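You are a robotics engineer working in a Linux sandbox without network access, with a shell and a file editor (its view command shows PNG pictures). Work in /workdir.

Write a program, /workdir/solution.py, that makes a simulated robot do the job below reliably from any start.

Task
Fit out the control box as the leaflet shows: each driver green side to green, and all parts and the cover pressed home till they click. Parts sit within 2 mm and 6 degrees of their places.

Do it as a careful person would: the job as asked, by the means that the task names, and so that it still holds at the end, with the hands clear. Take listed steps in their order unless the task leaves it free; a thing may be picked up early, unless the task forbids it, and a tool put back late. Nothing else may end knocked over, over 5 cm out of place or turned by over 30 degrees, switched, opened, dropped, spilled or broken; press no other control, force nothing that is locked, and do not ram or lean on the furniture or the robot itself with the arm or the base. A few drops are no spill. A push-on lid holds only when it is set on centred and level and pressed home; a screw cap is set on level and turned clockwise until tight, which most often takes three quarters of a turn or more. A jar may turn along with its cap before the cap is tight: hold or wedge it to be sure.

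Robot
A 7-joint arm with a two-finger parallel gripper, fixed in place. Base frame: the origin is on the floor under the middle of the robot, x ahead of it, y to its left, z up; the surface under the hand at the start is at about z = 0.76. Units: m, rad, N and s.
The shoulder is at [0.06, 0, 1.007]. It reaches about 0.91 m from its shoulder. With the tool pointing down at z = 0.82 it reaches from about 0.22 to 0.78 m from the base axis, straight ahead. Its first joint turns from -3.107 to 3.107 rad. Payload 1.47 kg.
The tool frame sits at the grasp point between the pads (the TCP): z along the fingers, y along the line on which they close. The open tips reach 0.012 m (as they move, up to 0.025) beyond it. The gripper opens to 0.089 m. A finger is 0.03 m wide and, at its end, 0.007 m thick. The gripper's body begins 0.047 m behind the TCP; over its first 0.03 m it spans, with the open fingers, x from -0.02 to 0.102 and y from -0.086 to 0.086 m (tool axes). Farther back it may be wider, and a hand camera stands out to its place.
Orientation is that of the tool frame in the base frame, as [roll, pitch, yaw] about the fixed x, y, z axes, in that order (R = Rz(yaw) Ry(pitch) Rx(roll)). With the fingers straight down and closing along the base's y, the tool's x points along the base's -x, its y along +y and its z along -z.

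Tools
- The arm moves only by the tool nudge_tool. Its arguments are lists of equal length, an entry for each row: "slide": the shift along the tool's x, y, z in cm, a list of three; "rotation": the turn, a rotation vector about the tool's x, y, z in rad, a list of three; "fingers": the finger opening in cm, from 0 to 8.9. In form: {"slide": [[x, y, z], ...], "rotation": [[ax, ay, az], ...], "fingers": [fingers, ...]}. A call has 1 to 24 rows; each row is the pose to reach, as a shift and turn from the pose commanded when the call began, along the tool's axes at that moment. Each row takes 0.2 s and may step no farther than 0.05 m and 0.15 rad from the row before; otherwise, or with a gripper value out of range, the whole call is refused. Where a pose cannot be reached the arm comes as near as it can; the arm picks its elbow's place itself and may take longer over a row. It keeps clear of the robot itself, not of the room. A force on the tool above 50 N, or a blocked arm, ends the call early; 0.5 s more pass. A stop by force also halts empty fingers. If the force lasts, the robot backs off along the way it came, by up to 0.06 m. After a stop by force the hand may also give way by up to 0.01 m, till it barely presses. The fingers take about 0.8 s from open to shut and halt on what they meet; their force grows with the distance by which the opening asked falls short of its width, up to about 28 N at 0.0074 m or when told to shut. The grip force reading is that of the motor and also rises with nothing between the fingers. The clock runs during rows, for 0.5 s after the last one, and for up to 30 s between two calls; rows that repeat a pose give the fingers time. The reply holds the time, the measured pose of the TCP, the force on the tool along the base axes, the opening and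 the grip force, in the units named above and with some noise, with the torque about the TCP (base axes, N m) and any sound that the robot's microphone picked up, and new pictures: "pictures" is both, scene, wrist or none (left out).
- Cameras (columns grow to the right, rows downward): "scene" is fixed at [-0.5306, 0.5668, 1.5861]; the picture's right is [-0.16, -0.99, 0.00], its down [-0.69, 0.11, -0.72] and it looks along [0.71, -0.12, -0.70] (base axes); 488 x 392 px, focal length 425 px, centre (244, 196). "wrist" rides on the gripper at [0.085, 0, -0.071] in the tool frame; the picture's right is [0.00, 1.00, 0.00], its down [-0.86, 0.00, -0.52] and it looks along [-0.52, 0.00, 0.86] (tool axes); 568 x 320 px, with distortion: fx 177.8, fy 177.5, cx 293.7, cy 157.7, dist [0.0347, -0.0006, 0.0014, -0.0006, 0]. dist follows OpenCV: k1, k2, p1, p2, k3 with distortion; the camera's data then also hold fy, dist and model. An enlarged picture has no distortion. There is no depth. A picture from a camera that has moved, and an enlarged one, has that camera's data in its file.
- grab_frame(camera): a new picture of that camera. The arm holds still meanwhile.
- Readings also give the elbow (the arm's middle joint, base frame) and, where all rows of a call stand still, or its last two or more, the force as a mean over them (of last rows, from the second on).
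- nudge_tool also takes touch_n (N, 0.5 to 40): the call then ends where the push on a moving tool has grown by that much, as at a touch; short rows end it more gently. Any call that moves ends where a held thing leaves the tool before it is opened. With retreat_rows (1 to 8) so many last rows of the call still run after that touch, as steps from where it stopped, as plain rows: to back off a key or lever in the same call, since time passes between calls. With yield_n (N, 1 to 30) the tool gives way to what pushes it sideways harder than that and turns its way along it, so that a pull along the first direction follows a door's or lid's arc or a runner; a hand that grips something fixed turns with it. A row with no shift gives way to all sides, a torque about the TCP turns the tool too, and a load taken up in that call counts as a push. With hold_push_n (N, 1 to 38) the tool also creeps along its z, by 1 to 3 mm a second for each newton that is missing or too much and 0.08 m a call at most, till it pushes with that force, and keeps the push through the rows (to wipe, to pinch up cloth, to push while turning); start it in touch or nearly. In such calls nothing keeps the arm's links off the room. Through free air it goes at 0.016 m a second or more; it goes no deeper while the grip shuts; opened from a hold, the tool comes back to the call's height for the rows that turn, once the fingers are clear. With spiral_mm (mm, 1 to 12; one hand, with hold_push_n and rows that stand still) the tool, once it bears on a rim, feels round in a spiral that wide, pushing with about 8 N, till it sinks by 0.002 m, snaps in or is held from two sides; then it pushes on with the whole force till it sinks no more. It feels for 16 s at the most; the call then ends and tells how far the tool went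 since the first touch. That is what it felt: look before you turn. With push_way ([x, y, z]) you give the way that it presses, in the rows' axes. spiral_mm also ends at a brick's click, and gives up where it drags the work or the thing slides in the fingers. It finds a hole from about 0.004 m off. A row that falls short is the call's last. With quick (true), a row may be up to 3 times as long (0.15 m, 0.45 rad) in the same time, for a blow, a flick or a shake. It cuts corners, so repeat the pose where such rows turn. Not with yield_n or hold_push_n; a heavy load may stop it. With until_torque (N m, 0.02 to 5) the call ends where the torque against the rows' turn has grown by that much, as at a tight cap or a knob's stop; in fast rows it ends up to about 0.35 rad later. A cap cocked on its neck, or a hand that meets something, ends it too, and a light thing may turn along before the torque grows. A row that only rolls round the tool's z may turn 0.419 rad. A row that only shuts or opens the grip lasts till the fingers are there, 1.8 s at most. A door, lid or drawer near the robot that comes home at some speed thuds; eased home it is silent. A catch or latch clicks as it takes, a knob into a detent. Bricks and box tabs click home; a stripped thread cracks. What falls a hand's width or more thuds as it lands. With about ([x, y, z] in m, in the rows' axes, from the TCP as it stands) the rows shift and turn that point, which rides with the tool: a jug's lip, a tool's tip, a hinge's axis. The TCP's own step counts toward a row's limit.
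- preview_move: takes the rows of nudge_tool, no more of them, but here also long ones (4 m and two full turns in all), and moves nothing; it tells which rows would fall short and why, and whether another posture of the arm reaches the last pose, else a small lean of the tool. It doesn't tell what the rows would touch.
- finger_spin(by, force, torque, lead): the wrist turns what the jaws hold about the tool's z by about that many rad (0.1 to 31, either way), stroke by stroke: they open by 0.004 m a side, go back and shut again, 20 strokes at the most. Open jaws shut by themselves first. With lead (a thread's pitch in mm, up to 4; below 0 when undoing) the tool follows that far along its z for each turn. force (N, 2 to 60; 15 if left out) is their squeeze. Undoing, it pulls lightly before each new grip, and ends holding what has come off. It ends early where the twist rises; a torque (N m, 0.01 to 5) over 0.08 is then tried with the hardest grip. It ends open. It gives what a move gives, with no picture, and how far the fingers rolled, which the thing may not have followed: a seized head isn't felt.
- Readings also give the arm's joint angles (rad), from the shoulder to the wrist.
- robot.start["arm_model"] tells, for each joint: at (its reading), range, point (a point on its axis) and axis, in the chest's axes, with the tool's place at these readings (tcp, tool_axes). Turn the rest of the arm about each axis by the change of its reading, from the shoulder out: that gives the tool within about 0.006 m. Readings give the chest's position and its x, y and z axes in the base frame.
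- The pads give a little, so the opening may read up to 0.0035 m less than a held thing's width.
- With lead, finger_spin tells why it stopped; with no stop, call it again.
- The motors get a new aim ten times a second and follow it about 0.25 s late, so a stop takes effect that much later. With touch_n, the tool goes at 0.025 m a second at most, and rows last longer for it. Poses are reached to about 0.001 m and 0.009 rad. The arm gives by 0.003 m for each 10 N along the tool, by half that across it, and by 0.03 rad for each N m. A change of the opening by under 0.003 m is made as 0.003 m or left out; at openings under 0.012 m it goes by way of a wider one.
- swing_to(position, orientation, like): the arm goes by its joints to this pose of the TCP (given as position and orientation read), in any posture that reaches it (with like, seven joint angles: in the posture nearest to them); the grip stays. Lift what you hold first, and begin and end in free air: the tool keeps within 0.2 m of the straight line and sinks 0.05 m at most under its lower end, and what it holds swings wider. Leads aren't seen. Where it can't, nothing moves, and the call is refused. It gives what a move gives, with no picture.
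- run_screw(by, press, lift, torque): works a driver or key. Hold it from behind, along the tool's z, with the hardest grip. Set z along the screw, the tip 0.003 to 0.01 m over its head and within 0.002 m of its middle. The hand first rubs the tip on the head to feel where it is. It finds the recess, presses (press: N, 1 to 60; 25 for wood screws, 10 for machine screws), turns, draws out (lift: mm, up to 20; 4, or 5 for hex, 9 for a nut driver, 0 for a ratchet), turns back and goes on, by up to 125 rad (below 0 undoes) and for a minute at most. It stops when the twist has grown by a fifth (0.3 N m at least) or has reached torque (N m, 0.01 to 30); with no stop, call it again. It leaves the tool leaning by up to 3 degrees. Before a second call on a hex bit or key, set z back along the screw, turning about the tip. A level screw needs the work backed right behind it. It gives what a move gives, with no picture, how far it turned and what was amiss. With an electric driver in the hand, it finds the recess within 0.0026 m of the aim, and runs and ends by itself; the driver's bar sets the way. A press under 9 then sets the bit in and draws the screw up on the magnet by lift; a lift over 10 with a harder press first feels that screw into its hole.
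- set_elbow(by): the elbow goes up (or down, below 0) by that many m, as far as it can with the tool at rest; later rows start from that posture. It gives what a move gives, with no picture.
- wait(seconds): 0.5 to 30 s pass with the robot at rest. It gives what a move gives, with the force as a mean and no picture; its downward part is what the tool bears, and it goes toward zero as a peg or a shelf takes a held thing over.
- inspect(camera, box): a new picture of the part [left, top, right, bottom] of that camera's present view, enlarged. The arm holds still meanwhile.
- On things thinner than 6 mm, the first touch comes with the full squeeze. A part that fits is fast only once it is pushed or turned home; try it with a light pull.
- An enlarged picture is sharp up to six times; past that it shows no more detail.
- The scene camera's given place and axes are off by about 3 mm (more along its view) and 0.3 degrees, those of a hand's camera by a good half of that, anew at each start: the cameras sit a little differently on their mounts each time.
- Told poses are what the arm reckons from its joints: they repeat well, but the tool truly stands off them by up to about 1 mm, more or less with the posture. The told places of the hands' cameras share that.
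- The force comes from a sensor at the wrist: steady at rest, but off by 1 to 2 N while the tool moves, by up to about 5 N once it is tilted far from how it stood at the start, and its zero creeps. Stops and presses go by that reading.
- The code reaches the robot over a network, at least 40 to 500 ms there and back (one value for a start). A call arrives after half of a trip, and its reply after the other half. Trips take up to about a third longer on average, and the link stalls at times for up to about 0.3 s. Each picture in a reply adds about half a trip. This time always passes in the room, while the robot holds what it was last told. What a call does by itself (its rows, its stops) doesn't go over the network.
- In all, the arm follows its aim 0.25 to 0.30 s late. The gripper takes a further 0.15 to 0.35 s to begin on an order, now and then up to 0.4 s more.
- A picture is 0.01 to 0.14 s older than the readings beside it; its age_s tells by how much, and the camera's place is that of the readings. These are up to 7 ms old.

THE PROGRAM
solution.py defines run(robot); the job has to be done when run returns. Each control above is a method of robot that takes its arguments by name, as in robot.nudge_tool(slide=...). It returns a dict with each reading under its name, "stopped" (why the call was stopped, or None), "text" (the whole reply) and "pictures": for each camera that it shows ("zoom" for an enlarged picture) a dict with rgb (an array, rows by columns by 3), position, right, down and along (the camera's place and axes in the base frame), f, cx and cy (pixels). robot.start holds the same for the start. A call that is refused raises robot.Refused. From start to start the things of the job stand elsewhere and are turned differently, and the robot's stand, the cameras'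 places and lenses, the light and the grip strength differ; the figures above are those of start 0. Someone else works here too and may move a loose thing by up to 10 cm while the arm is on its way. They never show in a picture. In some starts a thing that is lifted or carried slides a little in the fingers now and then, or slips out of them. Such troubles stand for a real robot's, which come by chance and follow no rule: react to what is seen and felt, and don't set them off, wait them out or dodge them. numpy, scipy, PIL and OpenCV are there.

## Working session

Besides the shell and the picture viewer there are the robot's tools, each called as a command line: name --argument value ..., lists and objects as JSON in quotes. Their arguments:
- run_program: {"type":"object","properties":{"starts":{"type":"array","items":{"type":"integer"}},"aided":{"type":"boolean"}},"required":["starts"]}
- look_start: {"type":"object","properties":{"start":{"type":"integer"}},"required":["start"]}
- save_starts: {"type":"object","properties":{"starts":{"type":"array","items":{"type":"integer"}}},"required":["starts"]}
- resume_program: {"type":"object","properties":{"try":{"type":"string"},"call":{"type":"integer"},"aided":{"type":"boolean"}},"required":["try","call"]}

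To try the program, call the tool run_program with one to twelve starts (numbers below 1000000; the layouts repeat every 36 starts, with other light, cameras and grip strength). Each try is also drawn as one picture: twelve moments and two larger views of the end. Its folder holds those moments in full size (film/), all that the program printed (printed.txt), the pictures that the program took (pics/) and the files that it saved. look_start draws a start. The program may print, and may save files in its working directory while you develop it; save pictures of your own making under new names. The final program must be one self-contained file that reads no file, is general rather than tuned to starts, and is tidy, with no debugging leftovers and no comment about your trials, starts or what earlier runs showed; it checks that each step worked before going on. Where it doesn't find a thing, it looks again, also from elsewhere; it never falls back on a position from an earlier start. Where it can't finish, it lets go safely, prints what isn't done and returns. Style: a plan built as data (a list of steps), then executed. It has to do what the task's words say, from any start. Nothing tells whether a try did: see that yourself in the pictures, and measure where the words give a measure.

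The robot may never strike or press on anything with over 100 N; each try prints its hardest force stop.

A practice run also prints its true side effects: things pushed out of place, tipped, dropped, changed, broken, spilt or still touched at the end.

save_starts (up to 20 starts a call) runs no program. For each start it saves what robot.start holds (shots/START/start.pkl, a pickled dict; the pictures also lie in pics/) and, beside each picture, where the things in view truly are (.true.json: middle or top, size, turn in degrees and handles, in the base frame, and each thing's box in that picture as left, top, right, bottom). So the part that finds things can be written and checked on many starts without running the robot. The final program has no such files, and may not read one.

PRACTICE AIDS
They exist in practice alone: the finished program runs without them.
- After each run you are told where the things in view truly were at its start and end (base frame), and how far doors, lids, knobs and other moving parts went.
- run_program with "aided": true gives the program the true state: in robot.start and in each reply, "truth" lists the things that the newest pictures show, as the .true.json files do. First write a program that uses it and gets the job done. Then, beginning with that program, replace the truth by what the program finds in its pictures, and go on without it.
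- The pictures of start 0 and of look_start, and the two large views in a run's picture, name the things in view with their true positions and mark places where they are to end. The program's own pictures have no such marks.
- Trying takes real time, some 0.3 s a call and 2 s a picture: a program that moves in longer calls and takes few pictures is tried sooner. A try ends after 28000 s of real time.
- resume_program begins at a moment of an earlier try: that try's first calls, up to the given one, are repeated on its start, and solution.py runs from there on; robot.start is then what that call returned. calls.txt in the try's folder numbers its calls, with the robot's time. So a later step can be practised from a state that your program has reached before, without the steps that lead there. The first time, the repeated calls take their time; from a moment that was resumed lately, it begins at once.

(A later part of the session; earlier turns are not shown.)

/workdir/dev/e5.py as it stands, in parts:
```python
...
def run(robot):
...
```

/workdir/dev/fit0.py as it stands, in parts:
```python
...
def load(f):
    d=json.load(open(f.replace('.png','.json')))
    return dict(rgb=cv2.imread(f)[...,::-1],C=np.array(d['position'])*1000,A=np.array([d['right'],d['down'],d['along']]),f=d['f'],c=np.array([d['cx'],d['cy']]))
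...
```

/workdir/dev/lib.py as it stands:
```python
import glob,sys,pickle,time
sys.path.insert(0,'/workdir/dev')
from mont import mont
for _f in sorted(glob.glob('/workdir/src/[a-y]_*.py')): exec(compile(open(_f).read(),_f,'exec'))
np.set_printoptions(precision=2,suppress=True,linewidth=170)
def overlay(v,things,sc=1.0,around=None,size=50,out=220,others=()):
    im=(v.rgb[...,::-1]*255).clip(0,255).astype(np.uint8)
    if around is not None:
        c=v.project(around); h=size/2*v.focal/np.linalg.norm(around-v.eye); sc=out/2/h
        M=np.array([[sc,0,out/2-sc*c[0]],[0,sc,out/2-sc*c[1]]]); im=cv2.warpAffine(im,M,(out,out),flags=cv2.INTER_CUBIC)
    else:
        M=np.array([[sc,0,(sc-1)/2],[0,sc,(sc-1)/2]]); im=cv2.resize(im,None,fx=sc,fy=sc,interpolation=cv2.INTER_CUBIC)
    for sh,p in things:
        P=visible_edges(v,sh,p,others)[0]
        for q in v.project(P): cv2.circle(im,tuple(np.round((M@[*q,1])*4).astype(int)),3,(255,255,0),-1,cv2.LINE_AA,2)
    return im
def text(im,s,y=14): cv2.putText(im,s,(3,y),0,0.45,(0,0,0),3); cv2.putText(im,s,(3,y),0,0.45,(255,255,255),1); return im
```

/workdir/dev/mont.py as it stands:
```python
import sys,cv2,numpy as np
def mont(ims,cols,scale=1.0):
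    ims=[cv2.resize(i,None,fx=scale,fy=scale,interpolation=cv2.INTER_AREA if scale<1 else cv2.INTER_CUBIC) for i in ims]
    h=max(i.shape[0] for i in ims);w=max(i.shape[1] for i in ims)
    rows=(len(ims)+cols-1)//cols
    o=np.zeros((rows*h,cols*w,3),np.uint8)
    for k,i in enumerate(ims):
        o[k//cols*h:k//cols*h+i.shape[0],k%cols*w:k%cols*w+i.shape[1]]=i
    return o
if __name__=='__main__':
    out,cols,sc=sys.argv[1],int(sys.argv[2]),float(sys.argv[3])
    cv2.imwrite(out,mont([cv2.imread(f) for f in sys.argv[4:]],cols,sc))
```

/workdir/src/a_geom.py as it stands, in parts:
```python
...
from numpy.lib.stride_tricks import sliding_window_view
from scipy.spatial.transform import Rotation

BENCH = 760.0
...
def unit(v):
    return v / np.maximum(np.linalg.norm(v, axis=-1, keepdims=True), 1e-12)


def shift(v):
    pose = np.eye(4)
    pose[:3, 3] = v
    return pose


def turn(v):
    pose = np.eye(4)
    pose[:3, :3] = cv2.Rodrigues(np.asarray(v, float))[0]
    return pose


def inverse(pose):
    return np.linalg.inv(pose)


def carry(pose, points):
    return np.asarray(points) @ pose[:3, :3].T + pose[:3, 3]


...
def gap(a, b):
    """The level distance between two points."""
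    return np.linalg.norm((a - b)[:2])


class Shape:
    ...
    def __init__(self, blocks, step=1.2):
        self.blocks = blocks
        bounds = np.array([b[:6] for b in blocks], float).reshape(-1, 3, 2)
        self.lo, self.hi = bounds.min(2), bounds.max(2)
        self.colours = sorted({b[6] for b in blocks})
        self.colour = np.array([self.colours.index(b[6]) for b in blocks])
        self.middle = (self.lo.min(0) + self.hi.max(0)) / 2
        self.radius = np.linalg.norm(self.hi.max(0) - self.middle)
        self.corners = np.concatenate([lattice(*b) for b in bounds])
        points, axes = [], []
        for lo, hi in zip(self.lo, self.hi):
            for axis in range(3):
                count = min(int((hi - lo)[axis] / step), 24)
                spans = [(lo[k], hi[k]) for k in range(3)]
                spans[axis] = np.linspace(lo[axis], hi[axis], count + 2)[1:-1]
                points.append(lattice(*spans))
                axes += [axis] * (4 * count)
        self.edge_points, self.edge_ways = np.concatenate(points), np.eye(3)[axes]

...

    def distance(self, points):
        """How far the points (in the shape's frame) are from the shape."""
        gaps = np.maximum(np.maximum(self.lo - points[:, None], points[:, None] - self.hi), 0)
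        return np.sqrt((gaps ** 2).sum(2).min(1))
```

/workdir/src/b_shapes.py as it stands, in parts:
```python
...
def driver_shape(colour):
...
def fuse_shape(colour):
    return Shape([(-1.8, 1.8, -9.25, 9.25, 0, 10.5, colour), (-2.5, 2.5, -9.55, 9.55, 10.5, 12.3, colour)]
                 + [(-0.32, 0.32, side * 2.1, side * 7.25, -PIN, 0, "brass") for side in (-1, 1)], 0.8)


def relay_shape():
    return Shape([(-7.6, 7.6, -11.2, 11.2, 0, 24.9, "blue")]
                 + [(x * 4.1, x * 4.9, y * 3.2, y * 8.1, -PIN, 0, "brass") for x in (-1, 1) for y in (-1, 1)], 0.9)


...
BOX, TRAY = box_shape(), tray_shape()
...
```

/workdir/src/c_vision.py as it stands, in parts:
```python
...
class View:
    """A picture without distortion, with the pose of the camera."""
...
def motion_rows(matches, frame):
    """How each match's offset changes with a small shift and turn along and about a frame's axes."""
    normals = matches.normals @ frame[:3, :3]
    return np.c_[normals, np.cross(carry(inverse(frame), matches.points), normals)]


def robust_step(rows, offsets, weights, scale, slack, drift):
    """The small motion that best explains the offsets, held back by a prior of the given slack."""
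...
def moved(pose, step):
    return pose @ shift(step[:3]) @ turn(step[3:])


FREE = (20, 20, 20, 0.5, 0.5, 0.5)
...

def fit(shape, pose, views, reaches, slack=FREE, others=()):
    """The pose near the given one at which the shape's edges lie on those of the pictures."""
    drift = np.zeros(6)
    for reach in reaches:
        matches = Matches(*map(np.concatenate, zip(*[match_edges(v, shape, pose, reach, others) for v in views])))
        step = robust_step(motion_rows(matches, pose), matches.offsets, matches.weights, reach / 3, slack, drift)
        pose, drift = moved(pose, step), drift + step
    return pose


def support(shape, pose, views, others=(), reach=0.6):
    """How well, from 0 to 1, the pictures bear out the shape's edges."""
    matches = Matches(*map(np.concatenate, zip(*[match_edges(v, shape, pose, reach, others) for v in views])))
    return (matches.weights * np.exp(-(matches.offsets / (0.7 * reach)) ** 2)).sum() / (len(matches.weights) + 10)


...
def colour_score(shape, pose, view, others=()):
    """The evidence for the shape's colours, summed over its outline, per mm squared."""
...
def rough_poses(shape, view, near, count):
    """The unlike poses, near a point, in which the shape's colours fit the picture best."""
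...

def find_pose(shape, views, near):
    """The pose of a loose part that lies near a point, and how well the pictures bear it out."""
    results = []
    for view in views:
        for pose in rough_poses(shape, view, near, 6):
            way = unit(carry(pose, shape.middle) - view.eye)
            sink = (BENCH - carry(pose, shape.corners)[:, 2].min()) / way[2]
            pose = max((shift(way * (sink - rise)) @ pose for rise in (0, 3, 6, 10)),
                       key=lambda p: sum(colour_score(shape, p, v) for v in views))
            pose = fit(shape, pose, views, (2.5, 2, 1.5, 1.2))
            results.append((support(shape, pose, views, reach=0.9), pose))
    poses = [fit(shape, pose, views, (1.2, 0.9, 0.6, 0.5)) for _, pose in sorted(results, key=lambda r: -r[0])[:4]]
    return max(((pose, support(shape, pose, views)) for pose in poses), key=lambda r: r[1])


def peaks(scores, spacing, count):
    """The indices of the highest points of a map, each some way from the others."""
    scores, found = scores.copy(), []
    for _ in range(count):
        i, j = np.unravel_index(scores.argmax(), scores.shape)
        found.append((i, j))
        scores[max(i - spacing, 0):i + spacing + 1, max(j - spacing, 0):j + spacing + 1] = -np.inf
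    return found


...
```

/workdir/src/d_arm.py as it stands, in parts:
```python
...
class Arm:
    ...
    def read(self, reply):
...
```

run_program --starts '[10]' --aided true

```text
start 10: the program ran to its end; ended at 103 s after 89 calls; force stops 0; side effects: none; picture: runs/009_start10/film.png
truly, at the start (base frame, m): control box middle [0.75, -0.023, 0.774], turned -101.0 degrees; motor driver middle [0.629, 0.015, 0.767], turned -77.0 degrees; motor driver middle [0.65, 0.242, 0.767], turned -141.0 degrees; motor driver middle [0.654, 0.104, 0.767], turned -26.0 degrees; extruder driver middle [0.735, 0.087, 0.772], turned 29.0 degrees; twenty-amp fuse middle [0.643, -0.098, 0.762], turned 135.0 degrees; bed relay middle [0.843, 0.103, 0.768], turned -149.0 degrees; fan cover middle [0.716, -0.225, 0.789], turned -107.0 degrees
truly, at the end (base frame, m): control box middle [0.75, -0.023, 0.774], turned -101.0 degrees; motor driver middle [0.629, 0.015, 0.767], turned -77.0 degrees; motor driver middle [0.65, 0.242, 0.767], turned -141.0 degrees; motor driver middle [0.654, 0.104, 0.767], turned -26.0 degrees; extruder driver middle [0.735, 0.087, 0.772], turned 29.0 degrees; ten-amp fuse middle [0.874, -0.129, 0.762], turned -107.0 degrees; bed relay middle [0.843, 0.103, 0.768], turned -149.0 degrees; fan cover middle [0.716, -0.225, 0.789], turned -107.0 degrees; sensor board middle [0.885, -0.26, 0.764], turned -85.0 degrees; blinker board middle [0.95, -0.28, 0.764], turned -102.0 degrees; test cradle middle [0.955, -0.11, 0.776], turned -90.0 degrees; red banana plug middle [0.993, -0.13, 0.793], turned -90.0 degrees; red test lead middle [1.011, -0.171, 0.775]; test cradle clamp middle [0.95, -0.043, 0.847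], turned to 105.0 degrees (shut 0.0, open 105.0); black banana plug middle [0.993, -0.09, 0.793], turned -90.0 degrees; tweezers middle [0.87, -0.385, 0.763], turned -2.0 degrees
truly, parts that move: test cradle clamp turns from 0 (shut) to 105 (open) degrees: 105 at the start, 105 to 105 on the way, 105 at the end
mount [ 0.28  1.96 -1.18] [0.06 0.98 0.5 ] box [748.44 -21.31 760.  ] -100.88072088711348 t 22.0
t 74.8
```

run_program --starts '[0,1,3,4,12,18,5,16]' --aided true

```text
start 0: the program ran to its end; ended at 103 s after 93 calls; force stops 0; side effects: none; picture: runs/010_start0/film.png
truly, at the start (base frame, m): control box middle [0.481, 0.289, 0.774], turned -41.0 degrees; motor driver middle [0.391, 0.234, 0.767], turned 50.0 degrees; motor driver middle [0.159, 0.446, 0.767], turned 176.0 degrees; motor driver middle [0.563, 0.233, 0.767], turned 171.0 degrees; extruder driver middle [0.354, 0.297, 0.767], turned 59.0 degrees; ten-amp fuse middle [0.47, 0.438, 0.762], turned 22.0 degrees; bed relay middle [0.362, 0.533, 0.768], turned 76.0 degrees; fan cover middle [0.644, 0.138, 0.789], turned 122.0 degrees; flux brush middle [0.548, 0.393, 0.769], turned -45.0 degrees; sensor board middle [0.739, 0.23, 0.764], turned -40.0 degrees; test cradle clamp middle [0.631, 0.43, 0.847], turned to 105.0 degrees (shut 0.0, open 105.0); tweezers middle [0.817, 0.131, 0.763], turned 43.0 degrees; test cradle middle [0.682, 0.386, 0.776], turned -45.0 degrees
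truly, at the end (base frame, m): control box middle [0.481, 0.289, 0.774], turned -41.0 degrees; motor driver middle [0.391, 0.234, 0.767], turned 50.0 degrees; motor driver middle [0.159, 0.446, 0.767], turned 176.0 degrees; motor driver middle [0.563, 0.233, 0.767], turned 171.0 degrees; extruder driver middle [0.354, 0.297, 0.767], turned 59.0 degrees; bed relay middle [0.362, 0.533, 0.768], turned 76.0 degrees; fan cover middle [0.582, 0.075, 0.789], turned 120.0 degrees; sensor board middle [0.739, 0.23, 0.764], turned -40.0 degrees; blinker board middle [0.799, 0.262, 0.764], turned -57.0 degrees; red banana plug middle [0.723, 0.398, 0.793], turned -45.0 degrees; red test lead middle [0.765, 0.382, 0.775]; test cradle middle [0.682, 0.386, 0.776], turned -45.0 degrees; bench power supply power switch middle [0.776, 0.423, 0.824], turned to -12.0 degrees (shut -12.0, open 12.0); black banana plug middle [0.695, 0.427, 0.793], turned -45.0 degrees; test cradle clamp middle [0.631, 0.43, 0.847], turned to 105.0 degrees (shut 0.0, open 105.0); tweezers middle [0.817, 0.131, 0.763], turned 43.0 degrees
truly, parts that move: test cradle clamp turns from 0 (shut) to 105 (open) degrees: 105 at the start, 105 to 105 on the way, 105 at the end; bench power supply volts dial turns from 0 (shut) to 270 (open) degrees: 0 at the start, 0 to 0 on the way, 0 at the end; bench power supply power switch turns from -12 (shut) to 12 (open) degrees: -12 at the start, -12 to -12 on the way, -12 at the end
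mount [ 0.07 -0.32  4.09] [1.37 0.81 0.3 ] box [481.74 287.07 760.  ] -40.884383088294456 t 22.3
t 79.8

start 1: the program ran to its end; ended at 138 s after 93 calls; force stops 0; side effects: none; picture: runs/010_start1/film.png
truly, at the start (base frame, m): control box middle [0.605, 0.101, 0.774], turned -93.0 degrees; motor driver middle [0.691, 0.312, 0.767], turned -78.0 degrees; motor driver middle [0.495, 0.101, 0.767], turned 134.0 degrees; motor driver middle [0.505, 0.243, 0.767], turned 16.0 degrees; extruder driver middle [0.719, 0.209, 0.767], turned -1.0 degrees; ten-amp fuse middle [0.474, 0.002, 0.762], turned 174.0 degrees; twenty-amp fuse middle [0.496, 0.046, 0.762], turned 161.0 degrees; bed relay middle [0.716, 0.266, 0.768], turned 14.0 degrees; fan cover middle [0.577, -0.121, 0.789], turned 59.0 degrees
truly, at the end (base frame, m): control box middle [0.605, 0.101, 0.774], turned -93.0 degrees; motor driver middle [0.691, 0.312, 0.767], turned -78.0 degrees; motor driver middle [0.495, 0.101, 0.767], turned 134.0 degrees; motor driver middle [0.505, 0.243, 0.767], turned 16.0 degrees; extruder driver middle [0.719, 0.209, 0.767], turned -1.0 degrees; bed relay middle [0.716, 0.266, 0.768], turned 14.0 degrees; fan cover middle [0.577, -0.121, 0.789], turned 59.0 degrees; sensor board middle [0.735, -0.16, 0.764], turned -85.0 degrees; blinker board middle [0.8, -0.18, 0.764], turned -102.0 degrees; red banana plug middle [0.843, -0.03, 0.793], turned -90.0 degrees; red test lead middle [0.861, -0.071, 0.775]; test cradle middle [0.805, -0.01, 0.776], turned -90.0 degrees; bench power supply power switch middle [0.898, -0.05, 0.824], turned to -12.0 degrees (shut -12.0, open 12.0); black banana plug middle [0.843, 0.01, 0.793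], turned -90.0 degrees; test cradle clamp middle [0.8, 0.057, 0.847], turned to 105.0 degrees (shut 0.0, open 105.0); tweezers middle [0.72, -0.285, 0.763], turned -2.0 degrees
truly, parts that move: test cradle clamp turns from 0 (shut) to 105 (open) degrees: 105 at the start, 105 to 105 on the way, 105 at the end; soldering station power switch turns from -12 (shut) to 12 (open) degrees: -12 at the start, -12 to -12 on the way, -12 at the end; soldering station heat dial turns from 0 (shut) to 180 (open) degrees: 0 at the start, 0 to 0 on the way, 0 at the end; bench power supply power switch turns from -12 (shut) to 12 (open) degrees: -12 at the start, -12 to -12 on the way, -12 at the end
mount [-1.21  0.15 -3.3 ] [ 0.58 -0.36 -0.15] box [604.29 101.54 760.  ] -93.02998961243976 t 24.8
t 94.9

start 3: the program ran to its end; ended at 108 s after 92 calls; force stops 0; side effects: none; picture: runs/010_start3/film.png
truly, at the start (base frame, m): control box middle [0.672, 0.05, 0.774], turned 178.0 degrees; motor driver middle [0.557, 0.244, 0.767], turned -48.0 degrees; motor driver middle [0.691, 0.317, 0.771], turned 35.0 degrees; motor driver middle [0.736, 0.246, 0.767], turned -122.0 degrees; extruder driver middle [0.771, -0.071, 0.767], turned 107.0 degrees; ten-amp fuse middle [0.688, 0.28, 0.767], turned 48.0 degrees; twenty-amp fuse middle [0.52, -0.004, 0.762], turned 128.0 degrees; bed relay middle [0.558, 0.099, 0.768], turned -37.0 degrees; fan cover middle [0.613, -0.121, 0.789], turned -163.0 degrees; antistatic holder middle [0.643, 0.236, 0.766], turned -86.0 degrees; flux brush middle [0.765, 0.04, 0.769], turned -90.0 degrees; lithium cell middle [0.798, 0.119, 0.769], turned -85.0 degrees; test cradle clamp middle [0.85, 0.007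, 0.847], turned to 105.0 degrees (shut 0.0, open 105.0); driver board middle [0.805, 0.24, 0.764], turned -82.0 degrees
truly, at the end (base frame, m): control box middle [0.672, 0.05, 0.774], turned 178.0 degrees; motor driver middle [0.557, 0.244, 0.767], turned -48.0 degrees; motor driver middle [0.736, 0.246, 0.767], turned -122.0 degrees; ten-amp fuse middle [0.688, 0.28, 0.767], turned 48.0 degrees; twenty-amp fuse middle [0.52, -0.004, 0.762], turned 128.0 degrees; bed relay middle [0.558, 0.099, 0.768], turned -37.0 degrees; fan cover middle [0.613, -0.121, 0.789], turned -163.0 degrees; antistatic holder middle [0.643, 0.236, 0.766], turned -86.0 degrees; flux brush middle [0.765, 0.04, 0.769], turned -90.0 degrees; lithium cell middle [0.798, 0.119, 0.769], turned -85.0 degrees; driver board middle [0.805, 0.24, 0.764], turned -82.0 degrees; test cradle clamp middle [0.85, 0.007, 0.847], turned to 105.0 degrees (shut 0.0, open 105.0); lithium cell middle [0.861, 0.109, 0.769], turned -85.0 degrees; plywood tag middle [0.895, 0.23, 0.762], turned -96.0 degrees; test cradle middle [0.855, -0.06, 0.776], turned -90.0 degrees; black test lead middle [0.912, 0.001, 0.775]
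truly, parts that move: test cradle clamp turns from 0 (shut) to 105 (open) degrees: 105 at the start, 105 to 105 on the way, 105 at the end; soldering station heat dial turns from 0 (shut) to 180 (open) degrees: 0 at the start, 0 to 0 on the way, 0 at the end
mount [ 0.35 -1.27  1.86] [ 0.4  -0.49 -0.35] box [670.08  49.71 760.  ] 178.04020777425137 t 23.7
t 86.2

start 4: the program ran to its end; ended at 104 s after 94 calls; force stops 0; side effects: none; picture: runs/010_start4/film.png
truly, at the start (base frame, m): control box middle [0.708, -0.085, 0.774], turned 0.0 degrees; motor driver middle [0.683, 0.192, 0.772], turned 137.0 degrees; motor driver middle [0.647, 0.087, 0.771], turned -61.0 degrees; motor driver middle [0.781, 0.151, 0.767], turned -114.0 degrees; extruder driver middle [0.63, -0.005, 0.767], turned -100.0 degrees; ten-amp fuse middle [0.588, -0.15, 0.762], turned -169.0 degrees; twenty-amp fuse middle [0.587, 0.177, 0.762], turned 51.0 degrees; bed relay middle [0.715, 0.011, 0.768], turned 13.0 degrees; fan cover middle [0.713, -0.294, 0.789], turned 99.0 degrees
truly, at the end (base frame, m): control box middle [0.708, -0.085, 0.774], turned 0.0 degrees; motor driver middle [0.683, 0.192, 0.772], turned 137.0 degrees; motor driver middle [0.647, 0.087, 0.771], turned -61.0 degrees; motor driver middle [0.781, 0.151, 0.767], turned -114.0 degrees; extruder driver middle [0.63, -0.005, 0.767], turned -100.0 degrees; ten-amp fuse middle [0.588, -0.15, 0.762], turned -169.0 degrees; twenty-amp fuse middle [0.587, 0.177, 0.762], turned 51.0 degrees; bed relay middle [0.715, 0.011, 0.768], turned 13.0 degrees; fan cover middle [0.713, -0.294, 0.789], turned 99.0 degrees; flux brush middle [0.815, -0.01, 0.769], turned -90.0 degrees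; lithium cell middle [0.848, 0.069, 0.769], turned -85.0 degrees; antistatic holder middle [0.684, 0.18, 0.766], turned -89.0 degrees; lithium cell middle [0.911, 0.059, 0.769], turned -85.0 degrees; driver board middle [0.855, 0.19, 0.764], turned -82.0 degrees; test cradle middle [0.905, -0.11, 0.776], turned -90.0 degrees; black test lead middle [0.962, -0.049, 0.775]
truly, parts that move: test cradle clamp turns from 0 (shut) to 105 (open) degrees: 105 at the start, 105 to 105 on the way, 105 at the end; reflow hot plate start button slides from 0 (shut) to 3 (open) mm: -0 at the start, -0 to -0 on the way, -0 at the end; soldering station power switch turns from -12 (shut) to 12 (open) degrees: -12 at the start, -12 to -12 on the way, -12 at the end
mount [0.85 1.28 1.83] [ 0.26  0.09 -0.24] box [707.75 -83.82 760.  ] -0.4102903851933031 t 20.8
t 79.0

start 12: the program ran to its end; ended at 114 s after 95 calls; force stops 0; side effects: none; picture: runs/010_start12/film.png
truly, at the start (base frame, m): control box middle [0.608, -0.053, 0.774], turned 90.0 degrees; motor driver middle [0.693, 0.135, 0.767], turned -170.0 degrees; motor driver middle [0.506, 0.132, 0.767], turned -3.0 degrees; motor driver middle [0.583, 0.111, 0.772], turned -32.0 degrees; extruder driver middle [0.642, 0.048, 0.77], turned -98.0 degrees; ten-amp fuse middle [0.7, -0.009, 0.762], turned -8.0 degrees; twenty-amp fuse middle [0.486, 0.033, 0.762], turned 99.0 degrees; bed relay middle [0.52, -0.113, 0.768], turned -67.0 degrees; fan cover middle [0.586, -0.29, 0.789], turned -41.0 degrees; antistatic holder middle [0.592, 0.14, 0.766], turned -90.0 degrees
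truly, at the end (base frame, m): control box middle [0.608, -0.053, 0.774], turned 90.0 degrees; motor driver middle [0.693, 0.135, 0.767], turned -170.0 degrees; motor driver middle [0.506, 0.132, 0.767], turned -3.0 degrees; motor driver middle [0.583, 0.111, 0.772], turned -32.0 degrees; extruder driver middle [0.642, 0.048, 0.77], turned -98.0 degrees; ten-amp fuse middle [0.7, -0.009, 0.762], turned -8.0 degrees; twenty-amp fuse middle [0.486, 0.033, 0.762], turned 99.0 degrees; bed relay middle [0.52, -0.113, 0.768], turned -67.0 degrees; fan cover middle [0.586, -0.29, 0.789], turned -41.0 degrees; sensor board middle [0.735, -0.31, 0.764], turned -85.0 degrees; blinker board middle [0.8, -0.33, 0.764], turned -102.0 degrees; red banana plug middle [0.843, -0.18, 0.793], turned -90.0 degrees; test cradle middle [0.805, -0.16, 0.776], turned -90.0 degrees; red test lead middle [0.861, -0.221, 0.775]; black banana plug middle [0.843, -0.14, 0.793], turned -90.0 degrees; test cradle clamp middle [0.8, -0.093, 0.847], turned to 105.0 degrees (shut 0.0, open 105.0)
truly, parts that move: test cradle clamp turns from 0 (shut) to 105 (open) degrees: 105 at the start, 105 to 105 on the way, 105 at the end
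mount [ 0.68  0.29 -0.24] [0.9  0.58 0.23] box [609.22 -52.07 760.  ] 90.0900975974315 t 23.0
t 82.1

start 18: the program ran to its end; ended at 137 s after 96 calls; force stops 0; side effects: none; picture: runs/010_start18/film.png
truly, at the start (base frame, m): control box middle [0.581, 0.031, 0.774], turned -85.0 degrees; motor driver middle [0.655, 0.271, 0.768], turned 120.0 degrees; motor driver middle [0.45, 0.251, 0.767], turned 10.0 degrees; motor driver middle [0.529, 0.336, 0.768], turned 69.0 degrees; extruder driver middle [0.443, 0.326, 0.767], turned 78.0 degrees; ten-amp fuse middle [0.499, 0.023, 0.762], turned -58.0 degrees; twenty-amp fuse middle [0.424, 0.008, 0.762], turned -180.0 degrees; bed relay middle [0.629, 0.216, 0.768], turned 59.0 degrees; fan cover middle [0.535, -0.232, 0.789], turned 109.0 degrees; flux brush middle [0.665, 0.04, 0.769], turned -90.0 degrees; test cradle clamp middle [0.75, 0.007, 0.847], turned to 105.0 degrees (shut 0.0, open 105.0); antistatic holder middle [0.542, 0.24, 0.766], turned -90.0 degrees; lithium cell middle [0.698, 0.119, 0.769], turned -85.0 degrees; test cradle middle [0.755, -0.06, 0.776], turned -90.0 degrees; lithium cell middle [0.761, 0.109, 0.769], turned -85.0 degrees; black banana plug middle [0.793, -0.04, 0.793], turned -90.0 degrees
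truly, at the end (base frame, m): control box middle [0.581, 0.031, 0.774], turned -85.0 degrees; motor driver middle [0.655, 0.271, 0.768], turned 120.0 degrees; motor driver middle [0.45, 0.251, 0.767], turned 10.0 degrees; motor driver middle [0.529, 0.336, 0.768], turned 69.0 degrees; extruder driver middle [0.443, 0.326, 0.767], turned 78.0 degrees; ten-amp fuse middle [0.499, 0.023, 0.762], turned -58.0 degrees; twenty-amp fuse middle [0.424, 0.008, 0.762], turned -180.0 degrees; bed relay middle [0.629, 0.216, 0.768], turned 59.0 degrees; fan cover middle [0.535, -0.232, 0.789], turned 109.0 degrees; sensor board middle [0.685, -0.21, 0.764], turned -85.0 degrees; blinker board middle [0.75, -0.23, 0.764], turned -102.0 degrees; red banana plug middle [0.793, -0.08, 0.793], turned -90.0 degrees; red test lead middle [0.811, -0.121, 0.775]; test cradle middle [0.755, -0.06, 0.776], turned -90.0 degrees; bench power supply power switch middle [0.848, -0.1, 0.824], turned to -12.0 degrees (shut -12.0, open 12.0); black banana plug middle [0.793, -0.04, 0.793], turned -90.0 degrees
truly, parts that move: test cradle clamp turns from 0 (shut) to 105 (open) degrees: 105 at the start, 105 to 105 on the way, 105 at the end; soldering station power switch turns from -12 (shut) to 12 (open) degrees: -12 at the start, -12 to -12 on the way, -12 at the end; soldering station heat dial turns from 0 (shut) to 180 (open) degrees: 0 at the start, 0 to 0 on the way, 0 at the end; bench power supply power switch turns from -12 (shut) to 12 (open) degrees: -12 at the start, -12 to -12 on the way, -12 at the end
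mount [-0.41 -0.41  3.6 ] [ 1.03  0.01 -0.11] box [579.8   31.46 760.  ] -84.73885746139571 t 25.0
t 94.0

start 5: the program ran to its end; ended at 96 s after 92 calls; force stops 0; side effects: none; picture: runs/010_start5/film.png
truly, at the start (base frame, m): control box middle [0.621, 0.073, 0.774], turned -158.0 degrees; motor driver middle [0.571, 0.243, 0.767], turned 13.0 degrees; motor driver middle [0.637, 0.226, 0.772], turned -37.0 degrees; motor driver middle [0.542, 0.294, 0.767], turned -113.0 degrees; extruder driver middle [0.764, 0.275, 0.767], turned -10.0 degrees; ten-amp fuse middle [0.713, 0.272, 0.762], turned 140.0 degrees; twenty-amp fuse middle [0.537, 0.214, 0.762], turned 23.0 degrees; bed relay middle [0.723, 0.196, 0.768], turned -47.0 degrees; fan cover middle [0.59, -0.112, 0.789], turned -79.0 degrees; antistatic holder middle [0.642, 0.29, 0.766], turned -90.0 degrees
truly, at the end (base frame, m): control box middle [0.621, 0.073, 0.774], turned -158.0 degrees; motor driver middle [0.571, 0.243, 0.767], turned 13.0 degrees; motor driver middle [0.637, 0.226, 0.772], turned -37.0 degrees; motor driver middle [0.542, 0.294, 0.767], turned -113.0 degrees; extruder driver middle [0.764, 0.275, 0.767], turned -10.0 degrees; ten-amp fuse middle [0.713, 0.272, 0.762], turned 140.0 degrees; twenty-amp fuse middle [0.537, 0.214, 0.762], turned 23.0 degrees; bed relay middle [0.723, 0.196, 0.768], turned -47.0 degrees; fan cover middle [0.59, -0.112, 0.789], turned -79.0 degrees; sensor board middle [0.785, -0.16, 0.764], turned -85.0 degrees; blinker board middle [0.85, -0.18, 0.764], turned -102.0 degrees; red banana plug middle [0.893, -0.03, 0.793], turned -90.0 degrees; test cradle middle [0.855, -0.01, 0.776], turned -90.0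 degrees; red test lead middle [0.911, -0.071, 0.775]; black banana plug middle [0.893, 0.01, 0.793], turned -90.0 degrees; bench power supply power switch middle [0.948, -0.05, 0.824], turned to -12.0 degrees (shut -12.0, open 12.0)
truly, parts that move: test cradle clamp turns from 0 (shut) to 105 (open) degrees: 105 at the start, 105 to 105 on the way, 105 at the end; soldering station power switch turns from -12 (shut) to 12 (open) degrees: -12 at the start, -12 to -12 on the way, -12 at the end; soldering station heat dial turns from 0 (shut) to 180 (open) degrees: 0 at the start, 0 to 0 on the way, 0 at the end; bench power supply power switch turns from -12 (shut) to 12 (open) degrees: -12 at the start, -12 to -12 on the way, -12 at the end
mount [0.66 0.83 0.85] [-0.09  0.95  0.41] box [623.12  71.1  760.  ] -158.2063106754385 t 21.3
t 73.7

start 16: the program ran to its end; ended at 129 s after 96 calls; force stops 0; side effects: none; picture: runs/010_start16/film.png
truly, at the start (base frame, m): control box middle [0.556, 0.08, 0.774], turned -76.0 degrees; motor driver middle [0.587, 0.199, 0.771], turned -43.0 degrees; motor driver middle [0.44, -0.026, 0.767], turned -105.0 degrees; motor driver middle [0.638, 0.304, 0.767], turned 15.0 degrees; extruder driver middle [0.53, 0.369, 0.772], turned 115.0 degrees; ten-amp fuse middle [0.593, 0.235, 0.767], turned 0.0 degrees; twenty-amp fuse middle [0.46, 0.171, 0.762], turned -83.0 degrees; bed relay middle [0.447, 0.244, 0.768], turned -153.0 degrees; fan cover middle [0.557, -0.215, 0.789], turned 96.0 degrees; tweezers middle [0.67, -0.285, 0.763], turned -2.0 degrees; spliced lead middle [0.71, -0.35, 0.764], turned -80.0 degrees; sensor board middle [0.685, -0.16, 0.764], turned -85.0 degrees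; heat gun trigger middle [0.785, -0.485, 0.868], slid to -0.0 (shut 0.0, open 0.008); heat gun middle [0.775, -0.485, 0.857], turned -90.0 degrees; blinker board middle [0.75, -0.18, 0.764], turned -102.0 degrees
truly, at the end (base frame, m): control box middle [0.556, 0.08, 0.774], turned -76.0 degrees; motor driver middle [0.587, 0.199, 0.771], turned -43.0 degrees; motor driver middle [0.44, -0.026, 0.767], turned -105.0 degrees; motor driver middle [0.638, 0.304, 0.767], turned 15.0 degrees; extruder driver middle [0.53, 0.369, 0.772], turned 115.0 degrees; ten-amp fuse middle [0.593, 0.235, 0.767], turned 0.0 degrees; twenty-amp fuse middle [0.46, 0.171, 0.762], turned -83.0 degrees; bed relay middle [0.447, 0.244, 0.768], turned -153.0 degrees; fan cover middle [0.557, -0.215, 0.789], turned 96.0 degrees; sensor board middle [0.685, -0.16, 0.764], turned -85.0 degrees; blinker board middle [0.75, -0.18, 0.764], turned -102.0 degrees; red banana plug middle [0.793, -0.03, 0.793], turned -90.0 degrees; red test lead middle [0.811, -0.071, 0.775]; test cradle middle [0.755, -0.01, 0.776], turned -90.0 degrees; bench power supply power switch middle [0.848, -0.05, 0.824], turned to -12.0 degrees (shut -12.0, open 12.0); black banana plug middle [0.793, 0.01, 0.793], turned -90.0 degrees
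truly, parts that move: heat gun trigger slides from 0 (shut) to 8 (open) mm: -0 at the start, -0 to -0 on the way, -0 at the end; test cradle clamp turns from 0 (shut) to 105 (open) degrees: 105 at the start, 105 to 105 on the way, 105 at the end; bench power supply power switch turns from -12 (shut) to 12 (open) degrees: -12 at the start, -12 to -12 on the way, -12 at the end
mount [-1.01 -0.25 -0.85] [ 1.72 -0.24  0.04] box [557.58  78.93 760.  ] -76.60348687375209 t 23.6
t 88.8
```

```bash
cd /workdir
cd dev && cat > t1.py <<'E'
from lib import *
SH={'purple':driver_shape('purple'),'orange':driver_shape('orange'),'red':fuse_shape('red'),'yellow':fuse_shape('yellow'),'blue':relay_shape()}
NM={'purple':'motor driver','orange':'extruder driver','red':'ten-amp fuse','yellow':'twenty-amp fuse','blue':'bed relay'}
ims=[];R=[];false=[];t0=time.time();cnt=0
for f in sorted(glob.glob('/workdir/runs/009*/data.pkl')+glob.glob('/workdir/runs/010*/data.pkl')):
    D,T,m,E,PS,_,_=pickle.load(open(f,'rb')); s=f.split('start')[1].split('/')[0]; n=0; done=[]
    for col,near,pics in D:
        if len(sys.argv)>1 and col not in sys.argv[1:]: continue
        V=[View(p,m) for p in pics]; sh=SH[col]
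        p,sc=find_pose(sh,V,near); mid=carry(p,sh.middle); tilt=np.degrees(np.arccos(p[2,2])); cnt+=1
        C=[t for t in T if t['name']==NM[col] and gap(np.array(t['centre'])*1000,near)<16]
        if not C: false.append('%s %s %.2f'%(s,col,sc)); continue
        th=C[0]; err=mid-np.array(th['centre'])*1000; n+=1
        bad=np.abs(err).max()>3.3 or abs(tilt-th['tilt'])>4
        if bad or sc<0.3: print(s,col,'%.2f'%sc,err,'tilt %.0f/%d'%(tilt,th['tilt']),'low %.1f'%carry(p,sh.corners)[:,2].min(),[round(colour_score(sh,p,v)) for v in V],'BAD' if bad else '')
        R.append((s,col,sc,bad,carry(p,sh.corners)[:,2].min()))
        if bad or sc<0.3: ims+=[text(overlay(v,[(sh,p)],around=mid,size=46,out=200),'%s %.2f'%(s,sc)) for v in V]
    print(s,'found',n,end='; ')
print('\nfalse',false,'t/each %.1f'%((time.time()-t0)/cnt))
for c in SH: print(c,np.sort([r[2] for r in R if r[1]==c and not r[3]]))
print(np.sort([r[4] for r in R if not r[3]]).round(1))
if ims: cv2.imwrite('/workdir/dev/m1.png',mont(ims,8))
E
python3 t1.py
```

```text
10 found 8; 0 red 0.49 [ 0.98 -1.61 -0.72] tilt 93/87 low 757.7 [269, 245] BAD
0 found 9; 1 blue 0.48 [-1.23  0.35 -3.45] tilt 93/90 low 755.7 [495, 506] BAD
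1 found 9; 12 red 0.39 [ 1.24  1.53 -1.29] tilt 59/87 low 755.9 [252, 219] BAD
12 found 10; 16 red 0.55 [ 1.36 -0.54  1.52] tilt 98/108 low 763.6 [263, 2] BAD
16 found 10; 18 purple 0.35 [-0.03  0.25 -1.08] tilt 84/80 low 757.2 [3, 182] BAD
18 found 10; 3 orange 0.29 [-2.56 -0.36 -0.21] tilt 99/102 low 758.0 [112, 129] 
3 yellow 0.44 [-1.65  0.69 -0.63] tilt 100/87 low 755.8 [261, 183] BAD
3 found 9; 4 purple 0.37 [1.43 0.97 3.74] tilt 101/102 low 762.3 [133, 93] BAD
4 purple 0.32 [-0.66  1.62 -4.68] tilt 98/102 low 759.8 [209, -2] BAD
4 yellow 0.66 [0.89 1.55 0.18] tilt 81/87 low 759.7 [281, 267] BAD
4 yellow 0.68 [0.6  1.63 0.18] tilt 77/87 low 759.1 [273, 271] BAD
4 found 9; 5 orange 0.40 [ 4.34 -3.05  3.14] tilt 79/102 low 761.0 [93, 76] BAD
5 found 8; 
false ['10 red 0.20', '10 blue 0.25', '0 red 0.18', '0 blue 0.22', '1 red 0.17', '1 blue 0.27', '12 purple 0.15', '12 blue 0.30', '16 red 0.20', '16 blue 0.27', '18 red 0.25', '18 blue 0.25', '3 purple 0.14', '3 red 0.23', '4 purple 0.14', '4 orange 0.05', '5 purple 0.12', '5 red 0.19', '5 blue 0.26'] t/each 0.5
purple [0.3  0.34 0.34 0.35 0.37 0.39 0.4  0.41 0.41 0.41 0.42 0.43 0.44 0.44 0.44 0.45 0.45 0.45 0.46 0.46 0.49 0.5  0.5  0.5  0.52 0.53 0.53 0.55 0.56]
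orange [0.29 0.33 0.34 0.34 0.4  0.42 0.45 0.5  0.56 0.59 0.59]
red [0.4  0.49 0.53 0.55 0.57 0.62 0.64]
yellow [0.43 0.54 0.54 0.55 0.55 0.58 0.61 0.62 0.62 0.63 0.67 0.68 0.69 0.75]
blue [0.37 0.4  0.46 0.48 0.48 0.5  0.51 0.57 0.57 0.69]
[757.  757.5 757.6 757.7 757.8 757.8 757.8 757.9 758.  758.  758.2 758.2 758.2 758.3 758.3 758.5 758.8 758.8 758.9 758.9 758.9 759.  759.  759.  759.1 759.1 759.2 759.2
 759.3 759.3 759.3 759.3 759.3 759.3 759.4 759.4 759.4 759.4 759.4 759.5 759.5 759.5 759.6 759.6 759.6 759.7 759.7 759.7 759.8 759.8 759.8 759.9 759.9 759.9 759.9 759.9
 759.9 759.9 760.2 760.2 760.2 760.2 760.3 760.3 760.5 763.3 764.1 764.4 764.6 765.  765.1]
```

View /workdir/dev/m1.png

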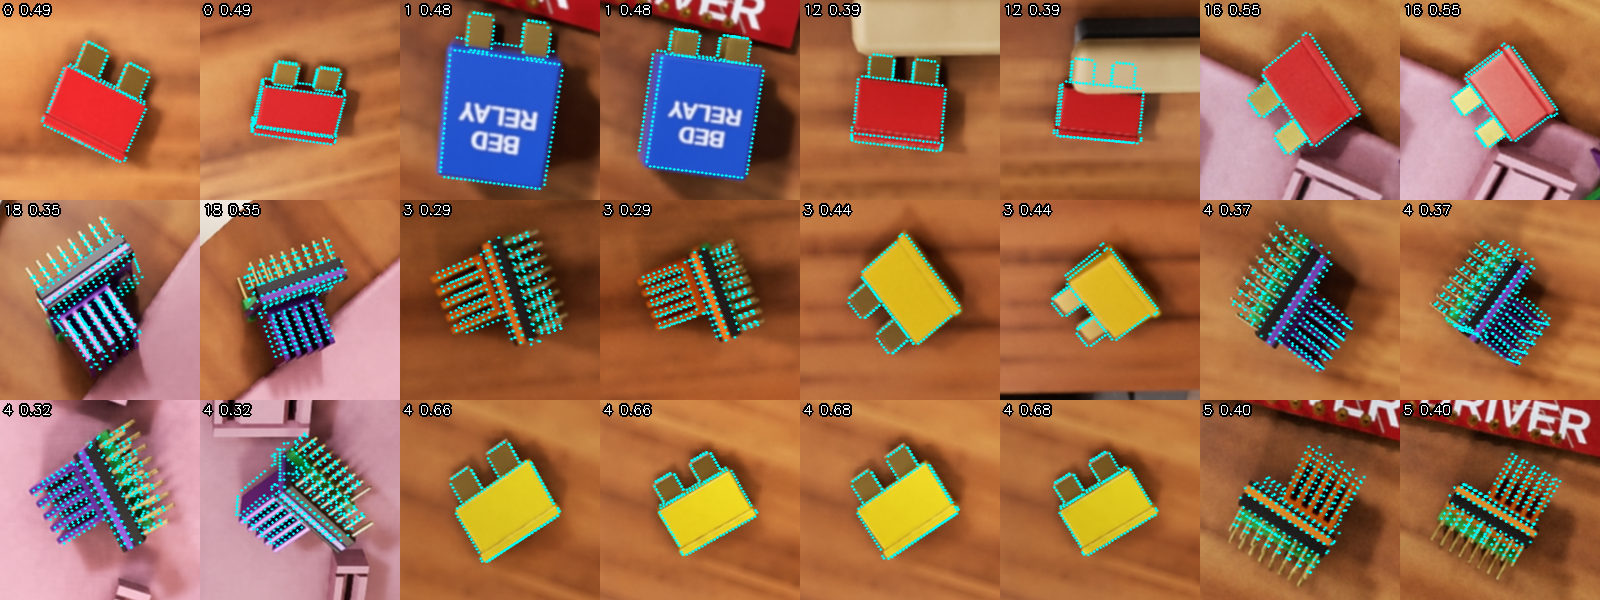

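```bash
cd /workdir && python3 - <<'E'
s=open('src/a_geom.py').read()
s=s.replace("from scipy.spatial.transform import Rotation","from scipy.spatial import ConvexHull\nfrom scipy.spatial.transform import Rotation")
s=s.replace('''        points, axes = [], []
        for lo, hi in zip(self.lo, self.hi):''','''        sides = ConvexHull(self.corners).equations
        weight = np.average((self.lo + self.hi) / 2, 0, (self.hi - self.lo).prod(1))
        feet = weight - (sides @ [*weight, 1])[:, None] * sides[:, :3]
        self.rests = -sides[(feet @ sides[:, :3].T + sides[:, 3]).max(1) < 1e-6, :3]
        points, axes = [], []
        for lo, hi in zip(self.lo, self.hi):''')
s=s.replace('''    def distance(self, points):''','''    def lowest(self, pose):
        return carry(pose, self.corners)[:, 2].min()

    def settled(self, pose, floor=BENCH):
        """The nearest pose in which the shape rests on a level floor."""
        ups = self.rests @ pose[:3, :3].T
        pose = turn_about(carry(pose, self.middle), turn_onto(ups[ups[:, 2].argmax()], Z)) @ pose
        return shift(Z * (floor - self.lowest(pose))) @ pose

    def distance(self, points):''')
s=s.replace('''def inverse(pose):''','''def turn_about(point, v):
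    return shift(point) @ turn(v) @ shift(-point)


def turn_onto(a, b):
    """The shortest turn that takes one direction onto another, as a vector."""
    return unit(np.cross(a, b)) * np.arccos(np.clip(a @ b, -1, 1))


def inverse(pose):''')
open('src/a_geom.py','w').write(s)
s=open('src/c_vision.py').read()
a=s.index('def find_pose'); b=s.index('def peaks')
s=s[:a]+'''def find_pose(shape, views, near, floors):
    """The pose of a loose part that lies near a point, and how well the pictures bear it out."""
    def along_sight(pose, view, floor):
        way = unit(carry(pose, shape.middle) - view.eye)
        return shift(way * (floor - shape.lowest(pose)) / way[2]) @ pose

    def rated(pose, reaches, floor=None):
        if floor is None:
            pose = fit(shape, pose, views, reaches)
        else:
            pose = fit(shape, shape.settled(pose, floor), views, reaches, (20, 20, 0.5, 1e-4, 1e-4, 0.5), level=True)
        sunk = max(BENCH - 2 - shape.lowest(pose), 0)
        return support(shape, pose, views) * (1 if floor is None else 1.15) - 0.04 * sunk, pose

    def tried(pose, view):
        rest = shape.settled(pose, shape.lowest(pose))
        return ([rated(pose, (2.5, 1.8, 1.2, 0.8))]
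                + [rated(along_sight(rest, view, floor), (2.5, 1.8, 1.2, 0.8), floor) for floor in floors])

    results = []
    for view in views:
        for pose in rough_poses(shape, view, near, 4):
            poses = [along_sight(pose, view, BENCH + rise) for rise in (0, 3, 6, 10, 15, 20, 26)]
            results += tried(max(poses, key=lambda p: sum(colour_score(shape, p, v) for v in views)), view)
    dice = np.random.default_rng(0)
    for k in range(24):
        results.sort(key=lambda result: -result[0])
        pose = results[k % 2][1]
        pose = shift(dice.normal(0, (0.8, 0.8, 2))) @ turn_about(carry(pose, shape.middle), dice.normal(0, 0.1, 3)) @ pose
        results += tried(pose, views[0]) if k % 4 < 2 else [rated(pose, (2, 1.5, 1, 0.7, 0.6))]
    return max(results, key=lambda result: result[0])


'''+s[b:]
s=s.replace('''def fit(shape, pose, views, reaches, slack=FREE, others=()):
    """The pose near the given one at which the shape's edges lie on those of the pictures."""
    drift = np.zeros(6)
''','''def fit(shape, pose, views, reaches, slack=FREE, others=(), level=False):
    """The pose near the given one at which the shape's edges lie on those of the pictures.

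    The slack says how freely it may shift and turn, in its own axes or else in the room's.
    """
    drift = np.zeros(6)
''').replace('''        step = robust_step(motion_rows(matches, pose), matches.offsets, matches.weights, reach / 3, slack, drift)
        pose, drift = moved(pose, step), drift + step
''','''        frame = shift(carry(pose, shape.middle)) if level else pose @ shift(shape.middle)
        step = robust_step(motion_rows(matches, frame), matches.offsets, matches.weights, reach / 3, slack, drift)
        pose, drift = moved(frame, step) @ inverse(frame) @ pose, drift + step
''')
open('src/c_vision.py','w').write(s)
s=open('dev/t1.py').read()
s=s.replace("p,sc=find_pose(sh,V,near);","fl=[760]+[765]*int(TRAY.distance(carry(inverse(PS[2]),near[None]))[0]<15); sc,p=find_pose(sh,V,near,fl);")
open('dev/t1.py','w').write(s)
E
cd dev; python3 -c "
from lib import *
for sh in (driver_shape('purple'),fuse_shape('red'),relay_shape()): print(np.unique(sh.rests.round(2),axis=0).tolist())"; python3 t1.py
```

```text
[[-0.98, -0.0, -0.21], [0.0, -1.0, -0.09], [0.0, 0.0, -1.0], [0.0, 0.0, 1.0], [-0.0, 0.86, -0.51], [0.98, -0.0, -0.21]]
[[-1.0, 0.0, 0.07], [-0.0, -1.0, 0.03], [0.0, 0.0, -1.0], [-0.0, -0.0, 1.0], [0.0, 1.0, 0.03], [1.0, -0.0, 0.07]]
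[[-1.0, 0.0, 0.0], [-0.0, -1.0, 0.0], [0.0, 0.0, -1.0], [-0.0, -0.0, 1.0], [-0.0, 1.0, -0.0], [1.0, 0.0, 0.0]]
10 found 8; 0 found 9; 1 found 9; 12 red 0.41 [ 1.64  1.45 -0.96] tilt 92/87 low 757.8 [276, 219] BAD
12 found 10; 16 purple 0.41 [ 0.81 -3.76 -3.75] tilt 102/88 low 760.0 [164, 102] BAD
16 red 0.55 [ 1.26 -0.52  1.15] tilt 100/108 low 762.9 [263, 1] BAD
16 found 10; 18 found 10; 3 found 9; 4 found 9; 5 found 8; 
false ['10 red 0.26', '10 blue 0.23', '0 red 0.42', '0 blue 0.22', '1 red 0.33', '1 blue 0.25', '12 purple 0.09', '12 blue 0.30', '16 red 0.21', '16 blue 0.28', '18 red 0.24', '18 blue 0.25', '3 purple 0.15', '3 red 0.29', '4 purple 0.29', '4 orange 0.09', '5 purple 0.22', '5 red 0.27', '5 blue 0.32'] t/each 1.6
purple [0.35 0.38 0.38 0.39 0.39 0.41 0.43 0.43 0.44 0.44 0.44 0.46 0.47 0.48 0.48 0.49 0.51 0.52 0.52 0.52 0.53 0.53 0.55 0.55 0.55 0.55 0.58 0.58 0.61 0.61 0.62]
orange [0.32 0.34 0.35 0.45 0.49 0.52 0.53 0.58 0.59 0.63 0.65 0.69]
red [0.41 0.55 0.57 0.58 0.59 0.65 0.66 0.67]
yellow [0.44 0.45 0.62 0.63 0.63 0.63 0.64 0.66 0.67 0.7  0.72 0.73 0.75 0.75 0.75 0.76 0.78]
blue [0.39 0.45 0.48 0.48 0.52 0.53 0.55 0.57 0.57 0.6  0.7 ]
[757.5 758.  758.1 758.7 758.8 759.1 759.2 759.4 759.5 759.5 759.6 759.6 759.7 759.7 759.7 759.7 759.7 759.8 759.8 759.8 759.8 759.8 759.8 759.8 759.8 759.8 759.8 759.8
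 759.8 759.9 759.9 759.9 759.9 759.9 759.9 759.9 759.9 759.9 759.9 759.9 759.9 759.9 759.9 759.9 759.9 759.9 759.9 759.9 760.  760.  760.  760.  760.  760.  760.  760.
 760.  760.  760.  760.  760.1 760.1 760.2 760.2 760.2 760.2 760.2 760.2 760.2 760.2 760.3 760.4 763.3 764.9 764.9 764.9 765.  765.1 765.1]
```

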